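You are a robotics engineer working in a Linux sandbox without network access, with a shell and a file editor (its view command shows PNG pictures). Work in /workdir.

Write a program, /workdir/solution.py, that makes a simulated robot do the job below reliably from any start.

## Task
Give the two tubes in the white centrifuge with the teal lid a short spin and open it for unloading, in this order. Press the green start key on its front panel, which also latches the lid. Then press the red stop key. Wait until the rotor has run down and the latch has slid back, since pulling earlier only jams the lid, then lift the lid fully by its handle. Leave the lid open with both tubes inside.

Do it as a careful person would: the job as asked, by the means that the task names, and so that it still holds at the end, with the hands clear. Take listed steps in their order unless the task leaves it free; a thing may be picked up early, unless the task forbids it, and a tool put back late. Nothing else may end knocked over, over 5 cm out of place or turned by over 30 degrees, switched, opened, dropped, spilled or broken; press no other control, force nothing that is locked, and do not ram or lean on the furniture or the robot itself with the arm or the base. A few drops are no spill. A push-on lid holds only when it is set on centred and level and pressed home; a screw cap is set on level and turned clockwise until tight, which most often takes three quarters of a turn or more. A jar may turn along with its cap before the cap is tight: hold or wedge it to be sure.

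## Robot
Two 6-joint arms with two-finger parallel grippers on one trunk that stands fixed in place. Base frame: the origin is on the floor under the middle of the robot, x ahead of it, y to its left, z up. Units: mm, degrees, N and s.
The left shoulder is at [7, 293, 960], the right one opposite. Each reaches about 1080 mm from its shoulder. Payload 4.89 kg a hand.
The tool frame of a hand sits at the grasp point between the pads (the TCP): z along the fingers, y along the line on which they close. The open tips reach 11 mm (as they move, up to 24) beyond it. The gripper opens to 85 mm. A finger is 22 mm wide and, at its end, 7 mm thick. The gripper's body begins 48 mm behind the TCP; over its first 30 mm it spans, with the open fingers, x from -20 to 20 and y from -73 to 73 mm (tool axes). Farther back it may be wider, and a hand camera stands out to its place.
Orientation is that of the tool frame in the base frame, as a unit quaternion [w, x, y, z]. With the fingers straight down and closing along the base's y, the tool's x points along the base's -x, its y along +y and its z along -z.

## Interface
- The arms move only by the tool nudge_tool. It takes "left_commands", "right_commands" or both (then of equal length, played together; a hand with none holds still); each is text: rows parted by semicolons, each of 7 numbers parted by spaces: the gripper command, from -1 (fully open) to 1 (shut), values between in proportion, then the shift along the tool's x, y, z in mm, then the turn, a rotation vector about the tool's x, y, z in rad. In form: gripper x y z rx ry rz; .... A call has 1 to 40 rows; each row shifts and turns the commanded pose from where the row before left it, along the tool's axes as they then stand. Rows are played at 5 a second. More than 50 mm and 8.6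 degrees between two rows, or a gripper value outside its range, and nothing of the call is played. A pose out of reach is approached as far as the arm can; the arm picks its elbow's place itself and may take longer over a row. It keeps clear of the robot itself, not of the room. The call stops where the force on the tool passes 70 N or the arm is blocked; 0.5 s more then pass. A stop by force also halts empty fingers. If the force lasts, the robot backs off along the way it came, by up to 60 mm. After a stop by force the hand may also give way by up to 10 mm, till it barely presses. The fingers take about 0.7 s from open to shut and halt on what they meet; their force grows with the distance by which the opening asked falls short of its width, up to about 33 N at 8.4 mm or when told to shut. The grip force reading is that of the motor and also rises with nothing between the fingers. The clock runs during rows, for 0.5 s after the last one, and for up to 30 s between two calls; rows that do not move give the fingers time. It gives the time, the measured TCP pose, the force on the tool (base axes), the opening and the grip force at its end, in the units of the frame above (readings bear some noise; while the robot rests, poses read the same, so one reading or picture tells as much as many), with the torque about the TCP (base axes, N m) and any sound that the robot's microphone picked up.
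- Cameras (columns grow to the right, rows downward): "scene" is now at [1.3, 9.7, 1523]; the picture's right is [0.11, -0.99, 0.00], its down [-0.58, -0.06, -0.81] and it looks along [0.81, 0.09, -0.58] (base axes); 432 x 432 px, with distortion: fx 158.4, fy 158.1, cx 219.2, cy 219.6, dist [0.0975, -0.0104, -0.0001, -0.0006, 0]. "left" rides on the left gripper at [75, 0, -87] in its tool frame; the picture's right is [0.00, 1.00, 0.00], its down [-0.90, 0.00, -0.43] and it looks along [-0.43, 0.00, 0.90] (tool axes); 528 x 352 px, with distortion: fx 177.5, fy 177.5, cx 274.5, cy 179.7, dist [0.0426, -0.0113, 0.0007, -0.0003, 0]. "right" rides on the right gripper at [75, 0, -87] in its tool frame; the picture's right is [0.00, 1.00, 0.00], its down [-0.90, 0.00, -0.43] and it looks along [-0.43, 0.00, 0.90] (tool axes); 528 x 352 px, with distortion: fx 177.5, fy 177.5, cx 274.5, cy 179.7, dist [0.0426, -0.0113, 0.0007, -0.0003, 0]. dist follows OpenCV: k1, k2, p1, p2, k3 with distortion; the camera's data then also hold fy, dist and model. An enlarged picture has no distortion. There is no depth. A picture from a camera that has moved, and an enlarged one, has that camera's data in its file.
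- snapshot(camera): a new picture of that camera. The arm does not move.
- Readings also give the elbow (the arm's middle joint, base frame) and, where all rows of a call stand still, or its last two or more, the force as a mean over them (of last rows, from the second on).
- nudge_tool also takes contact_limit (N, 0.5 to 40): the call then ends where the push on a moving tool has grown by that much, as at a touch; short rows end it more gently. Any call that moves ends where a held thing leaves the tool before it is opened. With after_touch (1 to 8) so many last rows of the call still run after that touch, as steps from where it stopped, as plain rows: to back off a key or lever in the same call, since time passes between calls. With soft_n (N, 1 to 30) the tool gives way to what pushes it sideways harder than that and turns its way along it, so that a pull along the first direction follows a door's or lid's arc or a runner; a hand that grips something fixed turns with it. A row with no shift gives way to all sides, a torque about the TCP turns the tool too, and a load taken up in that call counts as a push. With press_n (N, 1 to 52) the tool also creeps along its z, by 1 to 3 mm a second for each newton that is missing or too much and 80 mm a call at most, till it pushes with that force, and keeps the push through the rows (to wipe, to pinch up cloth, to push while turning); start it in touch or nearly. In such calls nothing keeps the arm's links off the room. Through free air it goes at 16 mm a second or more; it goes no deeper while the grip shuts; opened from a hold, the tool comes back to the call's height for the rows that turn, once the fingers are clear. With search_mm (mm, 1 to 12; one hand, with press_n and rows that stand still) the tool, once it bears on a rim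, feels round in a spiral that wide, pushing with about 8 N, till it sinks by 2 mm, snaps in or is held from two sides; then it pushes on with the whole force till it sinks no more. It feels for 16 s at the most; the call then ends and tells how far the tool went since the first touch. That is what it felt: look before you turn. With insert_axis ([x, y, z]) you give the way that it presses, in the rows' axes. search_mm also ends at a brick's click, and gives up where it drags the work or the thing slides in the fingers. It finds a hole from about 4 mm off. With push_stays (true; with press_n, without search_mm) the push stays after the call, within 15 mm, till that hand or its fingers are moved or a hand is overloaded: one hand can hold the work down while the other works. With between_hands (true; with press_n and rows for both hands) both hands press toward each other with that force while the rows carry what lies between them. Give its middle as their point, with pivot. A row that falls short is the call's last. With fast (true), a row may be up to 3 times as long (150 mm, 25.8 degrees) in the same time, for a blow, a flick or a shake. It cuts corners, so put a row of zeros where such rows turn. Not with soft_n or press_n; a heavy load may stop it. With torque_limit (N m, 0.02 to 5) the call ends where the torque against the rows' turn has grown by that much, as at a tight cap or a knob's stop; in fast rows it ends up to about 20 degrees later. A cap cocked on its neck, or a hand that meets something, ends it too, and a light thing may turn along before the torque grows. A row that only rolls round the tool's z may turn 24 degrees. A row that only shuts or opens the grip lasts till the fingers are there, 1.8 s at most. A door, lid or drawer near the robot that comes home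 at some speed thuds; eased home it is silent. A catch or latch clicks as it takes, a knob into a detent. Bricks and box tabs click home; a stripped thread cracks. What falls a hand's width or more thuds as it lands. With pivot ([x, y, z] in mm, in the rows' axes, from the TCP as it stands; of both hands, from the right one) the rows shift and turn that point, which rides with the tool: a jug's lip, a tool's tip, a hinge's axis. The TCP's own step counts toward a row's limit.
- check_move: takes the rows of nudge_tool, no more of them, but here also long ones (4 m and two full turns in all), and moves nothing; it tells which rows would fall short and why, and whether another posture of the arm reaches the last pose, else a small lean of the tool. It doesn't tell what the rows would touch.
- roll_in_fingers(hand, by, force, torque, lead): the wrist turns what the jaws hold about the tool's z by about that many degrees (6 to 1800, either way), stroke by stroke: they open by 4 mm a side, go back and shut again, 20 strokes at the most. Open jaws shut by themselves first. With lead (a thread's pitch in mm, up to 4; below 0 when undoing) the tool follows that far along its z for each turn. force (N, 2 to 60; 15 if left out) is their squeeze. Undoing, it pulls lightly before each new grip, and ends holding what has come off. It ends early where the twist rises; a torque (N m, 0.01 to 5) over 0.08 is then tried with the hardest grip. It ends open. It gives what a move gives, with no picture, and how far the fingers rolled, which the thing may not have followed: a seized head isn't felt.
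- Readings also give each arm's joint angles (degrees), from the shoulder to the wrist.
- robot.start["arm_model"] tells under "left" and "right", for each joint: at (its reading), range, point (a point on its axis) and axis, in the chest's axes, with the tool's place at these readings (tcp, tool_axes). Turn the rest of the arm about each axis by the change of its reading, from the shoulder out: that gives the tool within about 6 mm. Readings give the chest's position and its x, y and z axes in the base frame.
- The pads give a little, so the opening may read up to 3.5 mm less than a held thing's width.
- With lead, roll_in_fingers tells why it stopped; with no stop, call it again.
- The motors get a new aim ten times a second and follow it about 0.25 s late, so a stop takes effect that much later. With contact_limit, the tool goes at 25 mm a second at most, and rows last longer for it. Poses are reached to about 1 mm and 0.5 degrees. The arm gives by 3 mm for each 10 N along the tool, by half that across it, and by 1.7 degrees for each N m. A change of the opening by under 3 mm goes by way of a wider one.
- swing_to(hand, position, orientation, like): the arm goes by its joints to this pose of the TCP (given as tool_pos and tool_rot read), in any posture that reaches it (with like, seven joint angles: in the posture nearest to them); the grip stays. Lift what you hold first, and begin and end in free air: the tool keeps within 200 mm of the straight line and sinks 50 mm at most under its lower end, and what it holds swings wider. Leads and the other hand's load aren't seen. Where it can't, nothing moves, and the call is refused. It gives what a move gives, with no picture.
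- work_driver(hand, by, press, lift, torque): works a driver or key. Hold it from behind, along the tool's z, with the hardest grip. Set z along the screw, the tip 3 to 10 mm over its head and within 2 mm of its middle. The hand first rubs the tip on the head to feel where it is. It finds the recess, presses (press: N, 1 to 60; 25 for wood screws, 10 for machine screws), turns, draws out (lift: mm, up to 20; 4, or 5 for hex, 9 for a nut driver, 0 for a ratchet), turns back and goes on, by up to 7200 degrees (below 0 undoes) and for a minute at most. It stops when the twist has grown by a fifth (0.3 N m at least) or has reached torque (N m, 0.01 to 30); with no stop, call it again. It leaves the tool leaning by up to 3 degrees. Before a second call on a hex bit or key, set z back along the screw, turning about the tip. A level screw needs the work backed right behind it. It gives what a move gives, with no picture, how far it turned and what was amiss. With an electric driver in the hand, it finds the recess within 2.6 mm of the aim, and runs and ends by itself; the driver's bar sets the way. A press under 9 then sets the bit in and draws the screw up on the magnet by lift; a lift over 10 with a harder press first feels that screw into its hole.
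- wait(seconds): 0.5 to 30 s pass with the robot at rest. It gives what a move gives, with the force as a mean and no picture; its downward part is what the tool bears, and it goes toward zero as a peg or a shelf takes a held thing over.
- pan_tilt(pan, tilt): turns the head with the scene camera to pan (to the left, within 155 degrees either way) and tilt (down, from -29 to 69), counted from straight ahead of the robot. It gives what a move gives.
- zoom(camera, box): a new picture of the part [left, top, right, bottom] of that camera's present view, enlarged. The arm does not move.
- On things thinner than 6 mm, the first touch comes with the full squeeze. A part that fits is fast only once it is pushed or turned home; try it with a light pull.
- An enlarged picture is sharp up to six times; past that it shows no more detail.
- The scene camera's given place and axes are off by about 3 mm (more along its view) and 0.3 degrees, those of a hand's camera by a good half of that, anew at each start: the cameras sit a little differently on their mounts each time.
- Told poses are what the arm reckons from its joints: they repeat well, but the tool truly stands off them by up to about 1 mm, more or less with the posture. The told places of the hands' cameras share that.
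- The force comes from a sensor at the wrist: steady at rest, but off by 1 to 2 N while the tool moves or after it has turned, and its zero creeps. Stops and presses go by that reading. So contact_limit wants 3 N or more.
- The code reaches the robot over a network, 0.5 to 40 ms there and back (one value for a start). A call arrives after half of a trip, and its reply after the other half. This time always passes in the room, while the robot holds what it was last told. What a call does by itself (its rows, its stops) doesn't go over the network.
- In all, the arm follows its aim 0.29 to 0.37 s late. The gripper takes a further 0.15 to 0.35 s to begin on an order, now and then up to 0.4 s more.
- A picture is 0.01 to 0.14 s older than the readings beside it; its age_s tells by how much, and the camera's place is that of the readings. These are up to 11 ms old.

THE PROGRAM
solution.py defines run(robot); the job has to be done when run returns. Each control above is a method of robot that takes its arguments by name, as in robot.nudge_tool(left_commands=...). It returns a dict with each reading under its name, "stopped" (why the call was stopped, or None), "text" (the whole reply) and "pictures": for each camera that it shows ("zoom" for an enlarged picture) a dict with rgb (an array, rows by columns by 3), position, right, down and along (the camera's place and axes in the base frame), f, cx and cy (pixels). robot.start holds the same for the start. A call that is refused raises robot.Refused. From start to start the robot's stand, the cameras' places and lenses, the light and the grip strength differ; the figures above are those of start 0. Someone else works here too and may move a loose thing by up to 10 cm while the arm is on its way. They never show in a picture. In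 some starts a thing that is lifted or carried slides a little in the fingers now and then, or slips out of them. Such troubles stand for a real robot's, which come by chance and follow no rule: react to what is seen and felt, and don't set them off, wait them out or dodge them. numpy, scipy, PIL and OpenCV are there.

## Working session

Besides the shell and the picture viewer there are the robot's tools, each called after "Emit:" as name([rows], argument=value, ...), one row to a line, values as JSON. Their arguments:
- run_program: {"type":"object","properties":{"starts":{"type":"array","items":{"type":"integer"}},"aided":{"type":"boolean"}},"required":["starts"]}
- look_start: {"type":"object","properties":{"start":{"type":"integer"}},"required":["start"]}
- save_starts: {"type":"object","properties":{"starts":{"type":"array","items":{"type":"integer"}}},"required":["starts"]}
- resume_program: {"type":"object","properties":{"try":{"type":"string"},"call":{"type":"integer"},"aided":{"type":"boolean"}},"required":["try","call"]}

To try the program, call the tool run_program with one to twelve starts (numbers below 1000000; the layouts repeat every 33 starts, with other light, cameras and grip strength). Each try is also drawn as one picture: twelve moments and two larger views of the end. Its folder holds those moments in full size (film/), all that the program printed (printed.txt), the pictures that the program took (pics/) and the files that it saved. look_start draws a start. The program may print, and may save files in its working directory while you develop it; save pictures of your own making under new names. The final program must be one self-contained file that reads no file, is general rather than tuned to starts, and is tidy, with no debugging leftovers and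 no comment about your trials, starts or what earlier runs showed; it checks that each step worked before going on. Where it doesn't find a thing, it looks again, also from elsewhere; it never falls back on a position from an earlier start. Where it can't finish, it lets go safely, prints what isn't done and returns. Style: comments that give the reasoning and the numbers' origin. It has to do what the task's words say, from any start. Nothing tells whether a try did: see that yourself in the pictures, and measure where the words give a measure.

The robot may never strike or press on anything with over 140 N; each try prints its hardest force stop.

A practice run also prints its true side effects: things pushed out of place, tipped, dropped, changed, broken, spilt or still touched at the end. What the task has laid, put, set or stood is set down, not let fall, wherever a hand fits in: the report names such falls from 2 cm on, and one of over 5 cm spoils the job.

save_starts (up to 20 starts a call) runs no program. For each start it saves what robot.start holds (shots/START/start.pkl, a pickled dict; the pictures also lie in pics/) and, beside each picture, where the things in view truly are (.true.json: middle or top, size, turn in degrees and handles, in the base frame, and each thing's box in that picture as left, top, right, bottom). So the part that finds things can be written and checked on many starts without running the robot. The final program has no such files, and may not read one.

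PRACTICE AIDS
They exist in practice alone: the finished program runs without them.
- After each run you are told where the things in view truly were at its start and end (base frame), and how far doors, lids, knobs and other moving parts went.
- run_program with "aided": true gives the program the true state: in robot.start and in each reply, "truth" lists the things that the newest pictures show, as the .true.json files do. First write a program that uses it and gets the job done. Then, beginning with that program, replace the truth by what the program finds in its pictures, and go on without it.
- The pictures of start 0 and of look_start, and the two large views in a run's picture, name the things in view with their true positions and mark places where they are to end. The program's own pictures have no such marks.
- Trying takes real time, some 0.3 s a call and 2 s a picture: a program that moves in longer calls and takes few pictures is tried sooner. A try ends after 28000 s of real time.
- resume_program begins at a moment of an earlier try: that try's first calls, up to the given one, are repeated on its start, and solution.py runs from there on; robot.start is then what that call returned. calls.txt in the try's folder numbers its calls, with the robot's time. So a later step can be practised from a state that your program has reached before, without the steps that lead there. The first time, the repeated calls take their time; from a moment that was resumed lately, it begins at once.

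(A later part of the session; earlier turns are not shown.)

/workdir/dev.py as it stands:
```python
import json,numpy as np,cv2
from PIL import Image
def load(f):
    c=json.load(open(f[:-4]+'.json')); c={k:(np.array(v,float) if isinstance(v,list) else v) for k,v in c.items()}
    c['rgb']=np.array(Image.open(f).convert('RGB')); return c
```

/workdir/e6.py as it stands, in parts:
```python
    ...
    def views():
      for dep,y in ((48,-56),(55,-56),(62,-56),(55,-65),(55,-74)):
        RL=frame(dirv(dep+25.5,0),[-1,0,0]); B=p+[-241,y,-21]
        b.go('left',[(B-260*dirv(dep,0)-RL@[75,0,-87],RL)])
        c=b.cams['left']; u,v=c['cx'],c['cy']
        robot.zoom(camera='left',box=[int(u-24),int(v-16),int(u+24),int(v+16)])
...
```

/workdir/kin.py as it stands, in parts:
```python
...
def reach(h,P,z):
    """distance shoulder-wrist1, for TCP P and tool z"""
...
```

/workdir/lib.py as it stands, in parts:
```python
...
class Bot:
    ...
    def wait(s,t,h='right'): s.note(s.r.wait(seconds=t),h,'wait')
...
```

```bash
cd /workdir; cat > main.py <<'E'
"""Give the tubes in the centrifuge a short spin and open its lid for unloading.

The head camera finds the machine by its teal lid and its pair of keys; the hand cameras
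then refine its pose on the edges of the front panel and of the lid's label. The right hand
presses the keys, which lie on its side of the panel, and reads the display. The left hand
watches the latch and then opens the lid by its handle.

Lengths are in mm, angles in degrees, forces in N.
"""
import cv2
import numpy as np
from scipy.optimize import least_squares
from scipy.spatial.transform import Rotation

# ---------------------------------------------------------------------------------------
# The centrifuge's own dimensions, measured on rectified close-up pictures. Its frame has
# the origin in the middle of the lid's hinge: x to the rear, y to the left, z up.
# ---------------------------------------------------------------------------------------
X, Y, Z = np.eye(3)
START_KEY = np.array([-280.0, -35.0, -84.0])    # middles of the key faces (32 x 24)
STOP_KEY = np.array([-280.0, -78.0, -84.0])
PANEL = np.array([-276.5, 0.0, -72.0])          # teal rectangle on the white front
PANEL_HALF = (104.0, 44.0)                      # along y, along z
DISPLAY = np.array([-277.0, 44.0, -84.0])
DISPLAY_HALF = (48.0, 14.0)
LABEL = np.array([-136.0, 0.0, 12.0])           # white rectangle on the shut lid
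LABEL_HALF = (55.0, 20.0)                       # along y, along x
LID_CORNERS = np.array([[x, y, z] for x in (-250.0, -12.0) for y in (-108.0, 108.0)
                        for z in (-3.0, 11.0)])
LID_STOP = 95.0                                 # the hinge's travel
BAR = np.array([-231.0, 0.0, 41.0])             # middle of the handle's round bar, lid shut
BAR_RADIUS = 5.0
BOLT = np.array([-241.0, -65.0, -21.0])         # where the bolt crosses the lid's tongue
ROTOR = np.array([-126.0, 0.0, -15.0])          # the rotor's axis, level with the tube caps
TUBE_CIRCLE = 60.0

# The gripper, in the tool frame, from the robot's data: fingers 22 wide and 7 thick, whose
# tips lie 11 beyond the TCP when open and 24 when shut.
FULL_OPENING = 85.0
SHUT_TIP = np.array([-11.0, 0.0, 24.0])         # the edge that leads when pressing a key
HOOK_TIP = np.array([-11.0, -50.0, 11.0])       # outer corner of the open, upper finger
CAMERA = np.array([75.0, 0.0, -87.0])
CAMERA_TILT = 25.5                              # of its view against the tool's z

TRIES = 3                                       # for each step of the job


class Setback(Exception):
    """A step did not work out; the text says what was seen or felt."""


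# ---------------------------------------------------------------------------------------
# Geometry. A pose is a pair (position, rotation matrix).
# ---------------------------------------------------------------------------------------
def turn(axis, degrees):
    return Rotation.from_rotvec(np.radians(degrees) * axis).as_matrix()


def place(pose, points):
    """Points of a frame, expressed in the frame that its pose is given in."""
    return pose[0] + np.asarray(points, float) @ pose[1].T


def pitched(pitch):
    """Tool pointing forward and down by `pitch`, closing sideways, camera underneath."""
    return turn(Y, 90.0 + pitch)


def across_bar(pitch, lean):
    """Tool closing across the handle's bar, camera on the right.

    It points down by `pitch` and leans along the bar by `lean`, which brings the wrist
    nearer to the left shoulder and so saves reach.
    """
    return pitched(pitch) @ turn(Z, -90.0) @ turn(Y, lean)


def drawn_back(pose, distance):
    return pose[0] - distance * pose[1][:, 2], pose[1]


# Tool poses in the centrifuge's frame.
def key_pose(tip):
    """Shut fingertips at `tip`. At 35 degrees the wrist stays about 100 over the bench."""
    axes = pitched(35.0)
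    return tip - axes @ SHUT_TIP, axes


def latch_view():
    """Camera 260 from the bolt, on the 55 degree sight line through the latch slot."""
    axes = pitched(55.0 + CAMERA_TILT)
    return BOLT - 260.0 * pitched(55.0)[:, 2] - axes @ CAMERA, axes


def pinch_pose(angle, pitch):
    """The bar between the pads, 12 from their tips, so that these clear the lid's top."""
    return drawn_back((turn(Y, angle) @ BAR, across_bar(pitch, 20.0)), 12.0)


def hook_pose(angle, pitch):
    """Open hand astride the lid's edge, the back of its upper fingertip under the bar."""
    axes = across_bar(pitch, 30.0)
    behind = np.degrees(BAR_RADIUS / np.linalg.norm(BAR))
    return turn(Y, angle - behind) @ BAR - axes @ HOOK_TIP, axes


PANEL_VIEW = key_pose(START_KEY + [-50.0, 0.0, 55.0])   # the fingers hide no key or display
BESIDE = key_pose(np.array([-350.0, -230.0, 60.0]))     # the right hand's way in and out
SURVEY = np.array([-170.0, 90.0, 330.0]), across_bar(65.0, 30.0)    # over the lid's sweep


# ---------------------------------------------------------------------------------------
# Pictures
# ---------------------------------------------------------------------------------------
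def camera_axes(picture):
    return np.column_stack([picture["right"], picture["down"], picture["along"]])


def lens(picture):
    matrix = np.array([[picture["f"], 0.0, picture["cx"]],
                       [0.0, picture.get("fy", picture["f"]), picture["cy"]],
                       [0.0, 0.0, 1.0]])
    return matrix, np.asarray(picture.get("dist", np.zeros(5)), float)


def project(picture, points):
    """Pixels of base-frame points."""
    local = (np.asarray(points, float) - picture["position"]) @ camera_axes(picture)
    flat = local[..., :2] / np.maximum(local[..., 2:], 1.0)
    x, y = flat[..., 0], flat[..., 1]
    matrix, (k1, k2, p1, p2, k3) = lens(picture)
    r2 = np.minimum(x * x + y * y, 4.0)     # the polynomial folds back outside the picture
    radial = 1.0 + r2 * (k1 + r2 * (k2 + r2 * k3))
    bent = np.stack([x * radial + 2 * p1 * x * y + p2 * (r2 + 2 * x * x),
                     y * radial + 2 * p2 * x * y + p1 * (r2 + 2 * y * y)], axis=-1)
    return bent * np.diag(matrix)[:2] + matrix[:2, 2]


def sight_lines(picture, pixels):
    """Directions through these pixels, in the camera's own axes."""
    pixels = np.asarray(pixels, float).reshape(-1, 1, 2)
    flat = cv2.undistortPoints(pixels, *lens(picture)).reshape(-1, 2)
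    return np.column_stack([flat, np.ones(len(flat))])


def colours_at(picture, points):
    """Colours of a grid of base-frame points; black outside the picture."""
    pixels = project(picture, points).astype(np.float32)
    return cv2.remap(picture["rgb"].astype(np.float32), pixels, None, cv2.INTER_LINEAR)


def grid(middle, across, down, half, step):
    """A plane patch of points, as rows by columns by 3."""
    u, v = (np.arange(-h, h + step / 2, step) for h in half)
    return middle + u[None, :, None] * across + v[:, None, None] * down


# Colours are told by channel ratios, which outlast changes of brightness and colour cast.
def is_teal(rgb):
    r, g, b = np.moveaxis(np.asarray(rgb, float), -1, 0)
    return (r < 0.78 * g - 3) & (b > 0.9 * g) & (b < 1.5 * g)


def is_red(rgb):
    r, g, b = np.moveaxis(np.asarray(rgb, float), -1, 0)
    return r > 1.4 * np.maximum(g, b) + 10


def is_green(rgb):
    r, g, b = np.moveaxis(np.asarray(rgb, float), -1, 0)
    return g > 1.12 * np.maximum(r, b) + 5


def blobs(mask, least_area):
    """(middle, area) of the convex hull of each patch, largest first."""
    contours, _ = cv2.findContours(mask.astype(np.uint8), cv2.RETR_EXTERNAL,
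                                   cv2.CHAIN_APPROX_SIMPLE)
    moments = [cv2.moments(cv2.convexHull(contour)) for contour in contours]
    found = [(np.array([m["m10"], m["m01"]]) / m["m00"], m["m00"])
             for m in moments if m["m00"] >= least_area]
    return sorted(found, key=lambda blob: -blob[1])


def teal_patches(picture):
    """(middle, size) in pixels of what may be the centrifuge, the likeliest first.

    The arms have pale blue caps; the machine's teal is deeper, with much less red in it.
    """
    rgb = cv2.blur(picture["rgb"], (3, 3)).astype(float)
    count, labels, stats, middles = cv2.connectedComponentsWithStats(
        is_teal(rgb).astype(np.uint8))
    redness = rgb[..., 0] / (rgb[..., 1] + 1.0)
    patches = [i for i in range(1, count) if stats[i, cv2.CC_STAT_AREA] >= 250]
    patches.sort(key=lambda i: np.median(redness[labels == i]))
    return [(middles[i], stats[i, 2:4].max()) for i in patches]


def poses_from_keys(picture):
    """Rough poses of the machine, one for each green patch with a like red one beside it.

    The keys are level with each other and a known way apart, which fixes range and heading.
    """
    rgb = cv2.blur(picture["rgb"], (3, 3))
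    for green, green_area in blobs(is_green(rgb), 60)[:4]:
        for red, red_area in blobs(is_red(rgb), 60)[:4]:
            if not (0.5 < red_area / green_area < 2.0
                    and np.linalg.norm(red - green) < 4.0 * np.sqrt(red_area)):
                continue
            lines = sight_lines(picture, [green, red]) @ camera_axes(picture).T
            lines /= np.abs(lines[:, 2:])
            left = lines[0] - lines[1]
            drop = np.linalg.norm(START_KEY - STOP_KEY) / np.linalg.norm(left)
            axes = turn(Z, np.degrees(np.arctan2(-left[0], left[1])))
            yield picture["position"] + drop * lines[0] - axes @ START_KEY, axes


def borders(lid_shut):
    """Spots on the machine's teal-and-white borders: (spot, along, toward the white)."""
    rectangles = [(PANEL, Y, Z, PANEL_HALF, 1.0)]
    if lid_shut:
        rectangles.append((LABEL, Y, X, LABEL_HALF, -1.0))
    for middle, u, v, (half_u, half_v), white_side in rectangles:
        for along, out, length, width in ((u, v, half_u, half_v), (v, u, half_v, half_u)):
            for sign in (-1.0, 1.0):
                for shift in np.linspace(-0.75, 0.75, 8) * length:
                    yield (middle + sign * width * out + shift * along, along,
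                           sign * white_side * out)


class View:
    """The border spots that one picture shows within `search` mm of their expected places."""

    def __init__(self, camera, picture, pose, search, lid_shut):
        self.camera, self.picture = camera, picture
        step, flank = 0.25, 8       # a border has 2 mm of teal before it and white after it
        spots, directions, pixels = [], [], []
        for spot, along, white in borders(lid_shut):
            strip = grid(spot, white, along, (search + 2 * flank * step, 1.5), step)
            profile = colours_at(picture, place(pose, strip)).mean(axis=0)
            red, teal = profile[:, 0], is_teal(profile)
            rise = np.convolve(red, np.r_[np.ones(flank), 0.0, -np.ones(flank)], "same") / flank
            inner = np.arange(2 * flank, len(red) - 2 * flank)
            inner = inner[teal[inner - 2 * flank]]
            if len(inner) < 3:
                continue
            best = inner[np.argmax(rise[inner])]
            if best not in (inner[0], inner[-1]) and rise[best] > 0.6 * red[best - 2 * flank] + 10:
                spots.append(spot)
                directions.append(along)
                pixels.append(project(picture, place(pose, strip[:, best].mean(axis=0))))
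        self.spots, self.directions = np.array(spots), np.array(directions)
        self.usable = len(spots) >= 18      # more than two sides of a rectangle
        self.lines = sight_lines(picture, pixels) if self.usable else None

    def misses(self, pose, mount=np.zeros(6)):
        """By how many mm each sight line misses its border, the camera being off by `mount`."""
        axes = camera_axes(self.picture)
        lines = Rotation.from_rotvec(np.radians(mount[3:])).apply(self.lines) @ axes.T
        normals = np.cross(lines, self.directions @ pose[1].T)
        normals /= np.linalg.norm(normals, axis=1, keepdims=True)
        eye = self.picture["position"] + axes @ mount[:3]
        return np.sum((place(pose, self.spots) - eye) * normals, axis=1)


def fit_pose(views, pose):
    """Position and heading of the upright machine that suit these views best.

    Each camera's mounting error is fitted along, held near zero by its stated size: 3 mm
    (more along the view) and 0.3 degrees for the head, a good half of that for a hand.
    """
    cameras = sorted({view.camera for view in views})
    spread = np.array([[3.0, 3.0, 5.0, 0.3, 0.3, 0.3]]) * [
        [1.0 if camera == "scene" else 0.55] for camera in cameras]

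    def unpack(values):
        return ((pose[0] + values[:3], turn(Z, values[3]) @ pose[1]),
                dict(zip(cameras, values[4:].reshape(-1, 6) * spread)))

    def errors(values):
        trial, mounts = unpack(values)
        # Spots of one picture share the arm's own error of 1 mm, so each counts only half.
        return np.concatenate([values[4:]] + [0.5 * view.misses(trial, mounts[view.camera])
                                              for view in views])

    return unpack(least_squares(errors, np.zeros(4 + spread.size), loss="soft_l1").x)[0]


def match(camera, picture, pose, lid_shut):
    """Lock on to the machine near `pose`: (view, pose) by this picture alone, or None."""
    for search in (10.0, 5.0, 3.0):
        view = View(camera, picture, pose, search, lid_shut)
        if not view.usable:
            return None
        pose = fit_pose([view], pose)
    return (view, pose) if np.median(np.abs(view.misses(pose))) < 0.8 else None


def read_display(picture, pose):
    """'ready', 'spinning' (a speed in rpm), 'stopped', or None if it is none of these."""
    step = 0.25
    red = colours_at(picture, place(pose, grid(DISPLAY, -Y, -Z, DISPLAY_HALF, step)))[..., 0]
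    dark, bright = np.percentile(red, [30, 95])
    if bright - dark < 60:
        return None
    ink = red > (dark + bright) / 2     # the letters' cyan glow has no red in it
    columns = np.flatnonzero(ink.any(axis=0))
    quarter = max(1, len(columns) // 4)
    head, tail = (np.flatnonzero(ink[:, part].any(axis=1))
                  for part in (columns[:quarter], columns[-quarter:]))
    # The small letters of "rpm" are a quarter lower than the digits before them.
    if tail[0] - head[0] > 0.13 * (head[-1] - head[0]):
        return "spinning"
    # READY has three closed loops (R, A, D), STOPPED four (O, P, P, D).
    paper = np.pad(~ink, 1, constant_values=True).astype(np.uint8)
    areas = cv2.connectedComponentsWithStats(paper, connectivity=4)[2][1:, cv2.CC_STAT_AREA]
    return {3: "ready", 4: "stopped"}.get(int(np.sum(areas * step ** 2 > 2.0)) - 1)


def latch_gap(picture, pose):
    """How dark (0 to 1) the two 2 mm gaps beside the lid's tongue are.

    They are nearly black while the latch is back; the bright bolt fills them when it is shot.
    """
    step = 0.2
    patch = grid(BOLT, Y, pitched(55.0)[:, 0], (18.0, 9.0), step)
    green = colours_at(picture, place(pose, patch))[..., 1]
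    green = cv2.blur(green, (5, 13))                        # 1 x 2.6 mm fits inside a gap
    filled = cv2.morphologyEx(green, cv2.MORPH_CLOSE, np.ones((1, 27), np.uint8))
    return float(np.max((filled - green) / (filled + 5.0)))


def lid_angle(picture, pose):
    """The opening at which the lid's outline best covers the teal in the picture, or None."""
    teal = is_teal(cv2.blur(picture["rgb"], (3, 3)))
    # Handle, label, glare and fingers hide some teal, so other colours cost only a little.
    worth = np.where(teal, 1.0, -0.4)
    # Points along all edges, since the lens bends them.
    frame = np.concatenate([np.linspace(a, b, 5) for a in LID_CORNERS for b in LID_CORNERS
                            if np.sum(a != b) == 1])
    angles, scores = np.arange(0.0, 105.0, 0.5), []
    for angle in angles:
        pixels = project(picture, place(pose, frame @ turn(Y, angle).T))
        outline = np.zeros(teal.shape, np.uint8)
        cv2.fillConvexPoly(outline, cv2.convexHull(np.round(pixels).astype(np.int32)), 1)
        scores.append(worth[outline > 0].sum())
    return float(angles[np.argmax(scores)]) if max(scores) > 300 else None


def tubes_inside(picture, pose):
    """Whether two bright caps stand opposite each other in the dark bowl."""
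    def brightness(middle, half):
        patch = grid(middle, X, Y, (half, half), 1.0)
        return np.median(colours_at(picture, place(pose, patch)).max(axis=-1))

    ring = np.array([brightness(ROTOR + TUBE_CIRCLE * turn(Z, angle) @ X, 6.0)
                     for angle in range(0, 360, 5)])
    return ring.reshape(2, -1).min(axis=0).max() > 1.5 * np.median(ring) + 30


# ---------------------------------------------------------------------------------------
# Motion
# ---------------------------------------------------------------------------------------
class Hand:
    """One arm, moved through poses in the base frame."""

    def __init__(self, robot, side):
        self.robot, self.side = robot, side
        self.reply = robot.start
        self.home = self.aim = self.pose()
        self.opening = FULL_OPENING

    def read(self, name):
        return np.array(self.reply[f"{self.side}_{name}"], float)

    def pose(self):
        w, x, y, z = self.read("tool_rot")
        return self.read("tool_pos"), Rotation.from_quat([x, y, z, w]).as_matrix()

    def rows(self, start, poses, step, swing=7.5):
        """Rows of at most `step` mm and `swing` degrees that lead through the poses."""
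        grip = 1.0 - 2.0 * self.opening / FULL_OPENING
        (position, axes), rows = start, []
        for goal, goal_axes in poses:
            rotation = Rotation.from_matrix(axes.T @ goal_axes).as_rotvec()
            count = 1 + int(max(np.linalg.norm(goal - position) / step,
                                np.degrees(np.linalg.norm(rotation)) / swing))
            for _ in range(count):
                row = [grip, *(axes.T @ (goal - position) / count), *(rotation / count)]
                rows.append(" ".join(f"{value:.5f}" for value in row))
                axes = axes @ Rotation.from_rotvec(rotation / count).as_matrix()
            position = goal
        return rows

    def move(self, poses, step=35.0, in_touch=False, **options):
        """Go through the poses; tell whether it got there without a stop.

        In touch the arm is bent off its aim, so the rows then count from the aim and not
        from the reading; otherwise the push would grow from call to call.
        """
        rows = self.rows(self.aim if in_touch else self.pose(), poses, step)
        for first in range(0, len(rows), 40):
            commands = {f"{self.side}_commands": "; ".join(rows[first:first + 40])}
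            self.reply = self.robot.nudge_tool(**commands, **options)
            if self.reply["stopped"]:
                self.aim = self.pose()
                return False
        self.aim = poses[-1]
        return True

    def travel(self, poses, step=35.0, **options):
        """A move through free air, which has to arrive."""
        if not self.move(poses, step, **options):
            raise Setback(f"the {self.side} hand was stopped: {self.reply['stopped']}")
        if np.linalg.norm(self.pose()[0] - poses[-1][0]) > 6.0:
            raise Setback(f"the {self.side} hand fell short of its goal")

    def set_opening(self, opening):
        """Move the fingers alone; three rows cover the gripper's delay."""
        self.opening = opening
        self.move([self.aim] * 3, in_touch=True)

    def reaches(self, poses):
        """Whether the arm reaches these poses with 8 mm to spare, so never at full stretch."""
        farther = [(position + 8.0 * X, axes) for position, axes in poses]
        rows = self.rows(self.pose(), farther, step=1000.0, swing=180.0)
        reply = self.robot.check_move(**{f"{self.side}_commands": "; ".join(rows)})
        return "every row is in reach" in reply["text"]


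# ---------------------------------------------------------------------------------------
# The job
# ---------------------------------------------------------------------------------------
class Job:
    def __init__(self, robot):
        self.robot = robot
        self.left, self.right = Hand(robot, "left"), Hand(robot, "right")
        self.machine = None         # the centrifuge's pose in the base frame
        self.views = []             # what that pose rests on
        self.lid_shut = True
        self.gap_free = None        # look of the latch before the start, and while latched
        self.gap_shot = None

    def at(self, *poses):
        """Poses of the centrifuge's frame, in the base frame."""
        return [(place(self.machine, position), self.machine[1] @ axes)
                for position, axes in poses]

    # --- Looking ---
    def snapshot(self, camera):
        return self.robot.snapshot(camera=camera)["pictures"][camera]

    def zoom(self, camera, middle, half_width):
        """An enlarged picture round a pixel, shifted where needed to lie inside the view."""
        size = np.array(self.robot.start["pictures"][camera]["rgb"].shape[1::-1])
        half = min(half_width / size[0], 0.5) * size
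        middle = np.clip(middle, half, size - half)
        box = [int(value) for value in (*(middle - half), *(middle + half))]
        return self.robot.zoom(camera=camera, box=box)["pictures"]["zoom"]

    def close_up(self, hand, spot, half_width):
        """An enlarged picture by that hand's camera, `half_width` mm round a spot."""
        position, axes = hand.pose()
        right, down, along = (axes @ turn(Y, -CAMERA_TILT) @ turn(Z, 90.0)).T
        camera = dict(self.robot.start["pictures"][hand.side], right=right, down=down,
                      along=along, position=position + axes @ CAMERA)
        spot = place(self.machine, spot)
        scale = camera["f"] / ((spot - camera["position"]) @ along)
        return self.zoom(hand.side, project(camera, spot), half_width * scale)

    def find_in(self, camera):
        for middle, size in teal_patches(self.snapshot(camera))[:3]:
            # The whole machine lies within about one lid's width of the lid's middle.
            picture = self.zoom(camera, middle, 1.1 * size)
            for guess in poses_from_keys(picture):
                found = match(camera, picture, guess, self.lid_shut)
                if found:
                    self.views, self.machine = [found[0]], found[1]
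                    return True
        return False

    def find_machine(self):
        """Look with each camera as it stands, then turn the head round the room."""
        if any(self.find_in(camera) for camera in ("scene", "right", "left")):
            return
        for pan, tilt in ((0, 35), (35, 35), (-35, 35), (0, 60), (0, 10)):
            self.robot.pan_tilt(pan=pan, tilt=tilt)
            if self.find_in("scene"):
                return
        raise Setback("no camera shows the centrifuge")

    def refine(self, hand):
        """Check from close by that the machine is where it was seen, and sharpen its pose."""
        found = match(hand.side, self.snapshot(hand.side), self.machine, self.lid_shut)
        # The head camera alone is good to about 10 mm; more means that something has moved.
        if not found or np.linalg.norm(place(found[1], BAR) - place(self.machine, BAR)) > 15.0:
            raise Setback(f"the {hand.side} camera does not show the centrifuge where expected")
        self.views.append(found[0])
        self.machine = fit_pose(self.views, self.machine)

    def display(self):
        return read_display(self.close_up(self.right, DISPLAY, 70.0), self.machine)

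    def latch_gap(self):
        return latch_gap(self.close_up(self.left, BOLT, 60.0), self.machine)

    def survey(self):
        """Look down on lid and bowl: the lid's angle, and the picture."""
        self.left.opening = FULL_OPENING
        self.left.travel(self.at(SURVEY))
        picture = self.snapshot("left")
        angle = lid_angle(picture, self.machine)
        if angle is None:
            raise Setback("the lid is not to be seen from above")
        return angle, picture

    def await_sign(self, sign, complaint, looks):
        for _ in range(looks):
            if sign():
                return
            self.robot.wait(seconds=2.0)
        raise Setback(complaint)

    # --- The spin ---
    def take_posts(self):
        """The right hand before the panel, the left one over the latch."""
        for hand, way in ((self.right, [BESIDE, PANEL_VIEW]), (self.left, [latch_view()])):
            if np.linalg.norm(hand.pose()[0] - self.at(*way)[-1][0]) > 20.0:
                hand.opening = 0.0 if hand is self.right else FULL_OPENING
                hand.travel(self.at(*way))
                self.refine(hand)

    def press(self, key):
        """Push a key home and come straight off it."""
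        self.right.travel(self.at(key_pose(key - 12.0 * X)))
        # The way allows for the key's 2 mm, the arm's give and its lag. At 6 mm/s the stop
        # at 8 N comes gently; the last row then backs off.
        push = self.right.rows(self.right.pose(), self.at(key_pose(key + 14.0 * X)), step=1.2)
        back = self.right.rows(*self.at(key_pose(key)), self.at(key_pose(key - 20.0 * X)), 50.0)
        self.right.reply = self.robot.nudge_tool(right_commands="; ".join(push + back),
                                                 contact_limit=8.0, after_touch=1)
        self.right.travel(self.at(key_pose(key - 20.0 * X), PANEL_VIEW))

    def start_spin(self):
        self.take_posts()
        if self.display() != "spinning":
            self.gap_free = self.latch_gap()
            self.press(START_KEY)
            self.await_sign(lambda: self.display() == "spinning",
                            "the display shows no speed after the start key", looks=3)
        self.robot.wait(seconds=3.0)    # with the way to the stop key, a spin of about 10 s
        self.gap_shot = self.latch_gap()

    def stop_spin(self):
        self.take_posts()
        if self.display() != "stopped":
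            self.press(STOP_KEY)
            self.await_sign(lambda: self.display() == "stopped",
                            "the display does not show STOPPED after the stop key", looks=12)

    def await_latch(self):
        self.take_posts()
        self.robot.wait(seconds=2.0)    # the bolt follows the standstill within a second
        # Where the light does not set the bolt off from the gaps, a longer wait has to do;
        # the first, light pull on the handle tests the latch in any case.
        if self.gap_free is None or self.gap_free - self.gap_shot < 0.15:
            self.robot.wait(seconds=8.0)
            return
        self.await_sign(lambda: self.latch_gap() > (self.gap_free + self.gap_shot) / 2,
                        "the bolt still shows in the latch", looks=10)

    # --- The lid ---
    def steepest_pitch(self, pitches, poses_at):
        for pitch in pitches:
            if self.left.reaches(self.at(*poses_at(pitch))):
                return pitch
        raise Setback("the handle's arc is out of reach")

    def holds_bar(self):
        # The pads give, so the opening may read up to 3.5 less than the bar is thick.
        return abs(self.left.read("grip_width") - 2 * BAR_RADIUS) < 3.5

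    def let_go(self):
        """Open only 4 mm a side, as the lid is close behind one finger, and draw back."""
        self.left.set_opening(2 * BAR_RADIUS + 8.0)
        self.left.travel([drawn_back(self.left.pose(), 45.0)], step=10.0)

    def lift_pinched(self, angle, end, pitch):
        """Pinch the bar and carry it along its arc; it turns between the pads."""
        hand = self.left
        hand.opening = 2 * BAR_RADIUS + 16.0
        hand.travel(self.at(drawn_back(pinch_pose(angle, pitch), 80.0)))
        if self.lid_shut:
            self.refine(hand)
        hand.travel(self.at(drawn_back(pinch_pose(angle, pitch), 30.0)), step=15.0)
        hand.travel(self.at(pinch_pose(angle, pitch)), step=5.0, contact_limit=8.0)
        unloaded = hand.read("contact_force")
        hand.set_opening(2 * BAR_RADIUS - 6.0)      # about 22 N of grip; the hinge takes 4 N
        if not self.holds_bar():
            raise Setback("the fingers did not close on the handle")
        self.lid_shut = False
        relief = np.zeros(3)
        # The first 3 degrees go slowly, with a pull too light to force a latched lid.
        stretch, step, limit = 3.0, 1.5, 10.0
        while angle < end:
            angles = np.linspace(angle, min(angle + stretch, end), 7)[1:]
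            arc = [(position + relief, axes) for position, axes in
                   self.at(*(pinch_pose(each, pitch) for each in angles))]
            arrived = hand.move(arc, step, in_touch=True, contact_limit=limit)
            if not self.holds_bar():
                raise Setback("the handle slipped out of the fingers")
            if not arrived:
                raise Setback(f"the lid resisted with over {limit:.0f} N")
            angle, stretch, step, limit = angles[-1], 12.0, 10.0, 20.0
            # Give way to whatever pushes across the arc: the arm bends 0.15 mm for each N.
            ahead = self.machine[1] @ turn(Y, angle + 90.0) @ BAR / np.linalg.norm(BAR)
            force = hand.read("contact_force") - unloaded
            relief = np.clip(relief + 0.15 * (force - ahead * (force @ ahead)), -5.0, 5.0)
        self.let_go()

    def lift_hooked(self, angle, pitch):
        """Slip one fingertip under the bar and ease the lid on until its stop is felt."""
        hand = self.left
        # 1.5 degrees are 6 mm: the finger goes in clear of the bar and of the lid.
        entry = hook_pose(angle - 1.5, pitch)
        hand.opening = FULL_OPENING
        hand.travel(self.at(drawn_back(entry, 70.0)), step=15.0)
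        hand.travel(self.at(drawn_back(entry, 30.0)), step=15.0)
        hand.travel(self.at(entry), step=5.0, contact_limit=8.0)
        near = max(angle, LID_STOP - 4.0)
        arc = [hook_pose(each, pitch) for each in np.linspace(angle, near, 16)]
        if hand.move(self.at(*arc), step=5.0, contact_limit=15.0):
            # Half a degree a row, to 2.5 past the stop: that covers pose error and give.
            arc = [hook_pose(each, pitch) for each in np.arange(near, LID_STOP + 2.6, 0.5)]
            hand.move(self.at(*arc), in_touch=True, contact_limit=6.0)
        hand.travel([drawn_back(hand.pose(), 60.0)], step=10.0)

    def open_lid(self):
        """Open the lid by its handle, in two holds.

        The handle ends up behind the lid, where the arm can point down only so steeply.
        A pinch has to end 10 degrees before the lid lines up with the tool, or the finger's
        linkage meets the lid's edge. The stiff hinge then holds the lid while the hand
        changes to a hook, which clears the edge for another 45 degrees.
        """
        self.park(self.right)
        pinch = self.steepest_pitch(np.arange(84.0, 55.0, -2.0), lambda pitch: [
            pinch_pose(0.0, pitch), pinch_pose(pitch - 10.0, pitch),
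            drawn_back(pinch_pose(pitch - 10.0, pitch), 45.0)])
        hook = self.steepest_pitch(np.arange(pinch - 8.0, 50.0, -1.0), lambda pitch: [
            pinch_pose(0.0, pinch), hook_pose(LID_STOP, pitch)])
        angle = 0.0 if self.lid_shut else self.survey()[0]
        if angle < hook - 10.0:
            self.lift_pinched(angle, pinch - 10.0, pinch)
            angle = lid_angle(self.snapshot("left"), self.machine)
            if angle is None or abs(angle - (pinch - 10.0)) > 4.0:
                raise Setback("the lid is not where the hand let go of it")
        self.lift_hooked(min(angle, LID_STOP), hook)
        angle, picture = self.survey()
        if angle < LID_STOP - 2.5:      # the picture tells the angle to about 1.5 degrees
            raise Setback(f"the lid stands at only {angle:.0f} degrees")
        if not tubes_inside(picture, self.machine):
            print("The lid is open, but the camera does not show two tubes in the rotor.")

    # --- The whole ---
    def park(self, hand):
        """Let go, back out along the fingers and return to where the hand began."""
        if np.linalg.norm(hand.pose()[0] - hand.home[0]) < 10.0:
            return
        if hand is self.right:
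            hand.travel([drawn_back(hand.pose(), 20.0), *self.at(BESIDE), hand.home])
            return
        if hand.opening < 2 * BAR_RADIUS:
            self.let_go()
        # The lid sweeps 255 round its hinge; the open fingers want 65 more.
        local = (hand.pose()[0] - self.machine[0]) @ self.machine[1]
        if np.hypot(local[0], local[2]) < 320.0:
            hand.move([drawn_back(hand.pose(), 60.0)], step=15.0)
        hand.travel([hand.home])

    def clear_hands(self):
        for hand in (self.left, self.right):
            try:
                self.park(hand)
            except (Setback, self.robot.Refused) as trouble:
                print(f"The {hand.side} hand did not get back to its rest: {trouble}")

    def attempt(self, step):
        """Do a step; after a setback, clear the hands, find the machine anew and repeat it."""
        for count in range(TRIES):
            try:
                if count or self.machine is None:
                    self.find_machine()
                step()
                return True
            except (Setback, self.robot.Refused) as trouble:
                print(f"Setback: {trouble}")
                self.clear_hands()
        return False


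def run(robot):
    job = Job(robot)
    steps = [("start the spin", job.start_spin), ("stop the spin", job.stop_spin),
             ("wait for the latch", job.await_latch), ("open the lid fully", job.open_lid)]
    for index, (_, step) in enumerate(steps):
        if not job.attempt(step):
            print("Not done: " + ", ".join(name for name, _ in steps[index:]) + ".")
            return
    job.clear_hands()
    print("Done: the tubes are spun and the lid is open.")
E
cat > t1.py <<'E'
from dev import *; from main import *; import glob,time
np.set_printoptions(precision=2,suppress=True)
P={0:[906,22.45,1024],1:[856,122.45,1024],2:[856,72.45,1024]}
bad=0
for s in range(33):
  for cam in ('scene','right','left'):
    c=load(f'shots/{s}/pics/000_{cam}.png'); T=[t for t in json.load(open(f'shots/{s}/pics/000_{cam}.true.json'))['things'] if t['name']=='centrifuge lid']
    if not T: continue
    b=T[0]['box']; pt=teal_patches(c); k=[i for i,(m,z) in enumerate(pt) if b[0]<m[0]<b[2] and b[1]<m[1]<b[3]]
    if k[:1]!=[0]: print(s,cam,k,b,[(m.round().tolist(),int(z)) for m,z in pt])
for s in range(3):
    true=(np.array(P[s],float),np.eye(3)); d=f'runs/009_start{s}/pics/'
    err=lambda p:(place(p,BAR)-place(true,BAR),round(np.degrees(p[1][1,0]),2))
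    c=load(d+'001_zoom.png'); V=[]
    for g in poses_from_keys(c):
        t=time.time(); v,p=match('scene',c,g,True); print(s,'guess',err(g),'fit',err(p),len(v.spots),np.abs(v.misses(p)).mean(),time.time()-t); V.append(v)
    for f in ('003_right','006_right','010_left','036_left'):
        r=match(f[4:],load(d+f+'.png'),p,True)
        if not r: print(f,'none'); continue
        V.append(r[0]); p=fit_pose(V,p); print('  ',f,err(r[1]),len(r[0].spots),np.abs(r[0].misses(r[1])).mean().round(2),'fused',err(p))
    print([read_display(load(d+f+'_zoom.png'),true) for f in ('007','016','028')],[round(latch_gap(load(d+f+'_zoom.png'),true),2) for f in ('011','020','031')],[lid_angle(load(d+f+'_left.png'),true) for f in ('036','055','062','065')],tubes_inside(load(d+'065_left.png'),true))
print([round(latch_gap(load(f),true),2) for f in sorted(glob.glob('runs/010_start2/pics/*zoom.png'))])
print(across_bar(60,30))
E
python3 t1.py
```

```text
2 right [1] [297, 203, 374, 264] [([339.0, 186.0], 46), ([320.0, 237.0], 57)]
29 right [1] [308, 208, 387, 269] [([351.0, 190.0], 52), ([327.0, 242.0], 56)]
29 left [1] [211, 216, 284, 279] [([258.0, 197.0], 52), ([248.0, 248.0], 69)]
0 guess (array([3.36, 2.1 , 1.18]), np.float64(0.45)) fit (array([-1.38,  1.64,  3.45]), np.float64(0.21)) 44 0.32812744959550066 0.12933135032653809
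   003_right (array([-0.92,  0.57, -1.94]), np.float64(0.11)) 40 0.29 fused (array([-1.02,  0.69, -1.25]), np.float64(0.15))
   006_right (array([-1.03,  0.1 , -3.89]), np.float64(-0.6)) 30 0.19 fused (array([-0.4 ,  0.33, -3.01]), np.float64(0.23))
   010_left (array([-7.29, -5.86,  2.04]), np.float64(2.36)) 25 0.67 fused (array([-2.3 , -0.87, -2.47]), np.float64(0.21))
   036_left (array([ 39.74, -25.77, -48.59]), np.float64(0.13)) 24 0.13 fused (array([-1.74, -4.01, -1.77]), np.float64(0.08))
['ready', 'spinning', 'stopped'] [0.66, 0.41, 0.66] [3.0, 70.0, 94.5, 95.0] True
1 guess (array([-1.61, -1.05,  8.03]), np.float64(-0.45)) fit (array([-5.62, -1.53,  9.41]), np.float64(0.1)) 42 0.5500266844309305 0.13177061080932617
   003_right (array([ 1.42, -0.02, -1.29]), np.float64(-0.52)) 35 0.32 fused (array([ 0.79, -0.32, -0.27]), np.float64(-0.09))
   006_right (array([ 1.63, -0.3 , -2.82]), np.float64(-0.14)) 31 0.12 fused (array([ 1.51, -0.35, -1.8 ]), np.float64(-0.03))
   010_left (array([-7.02, -5.74,  1.46]), np.float64(1.49)) 23 0.41 fused (array([-2.89, -1.68, -1.21]), np.float64(-0.08))
   036_left (array([ 44.78, -24.25, -56.02]), np.float64(-0.32)) 24 0.18 fused (array([-4.64, -3.2 , -1.65]), np.float64(-0.18))
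['ready', 'spinning', 'stopped'] [0.68, 0.48, 0.68] [1.5, 69.5, 94.5, 94.5] True
2 guess (array([ 3.25, -0.53, -0.91]), np.float64(-0.24)) fit (array([-1.39, -0.83,  2.04]), np.float64(-0.02)) 42 0.6575881291112983 0.12524962425231934
   003_right (array([-3.95, -0.56,  0.63]), np.float64(-0.24)) 39 0.25 fused (array([-3.47, -0.65,  0.78]), np.float64(-0.12))
   006_right (array([-3.83, -0.33, -1.63]), np.float64(-0.19)) 31 0.15 fused (array([-3.03, -0.5 , -1.07]), np.float64(-0.11))
   010_left (array([-15.76,  -2.3 ,   2.51]), np.float64(-0.07)) 22 0.18 fused (array([-8.35, -1.27, -0.82]), np.float64(-0.18))
   036_left (array([ 47.11, -26.27, -54.08]), np.float64(0.73)) 24 0.17 fused (array([-6.66, -0.18, -1.87]), np.float64(-0.07))
['ready', 'spinning', 'stopped'] [0.67, 0.48, 0.69] [4.0, 69.5, 95.5, 95.5] True
[0.75, 0.69, 0.72, 0.7, 0.69, 0.38, 0.45, 0.34, 0.37, 0.39]
[[-0.25 -0.87  0.43]
 [-0.87  0.   -0.5 ]
 [ 0.43 -0.5  -0.75]]
```

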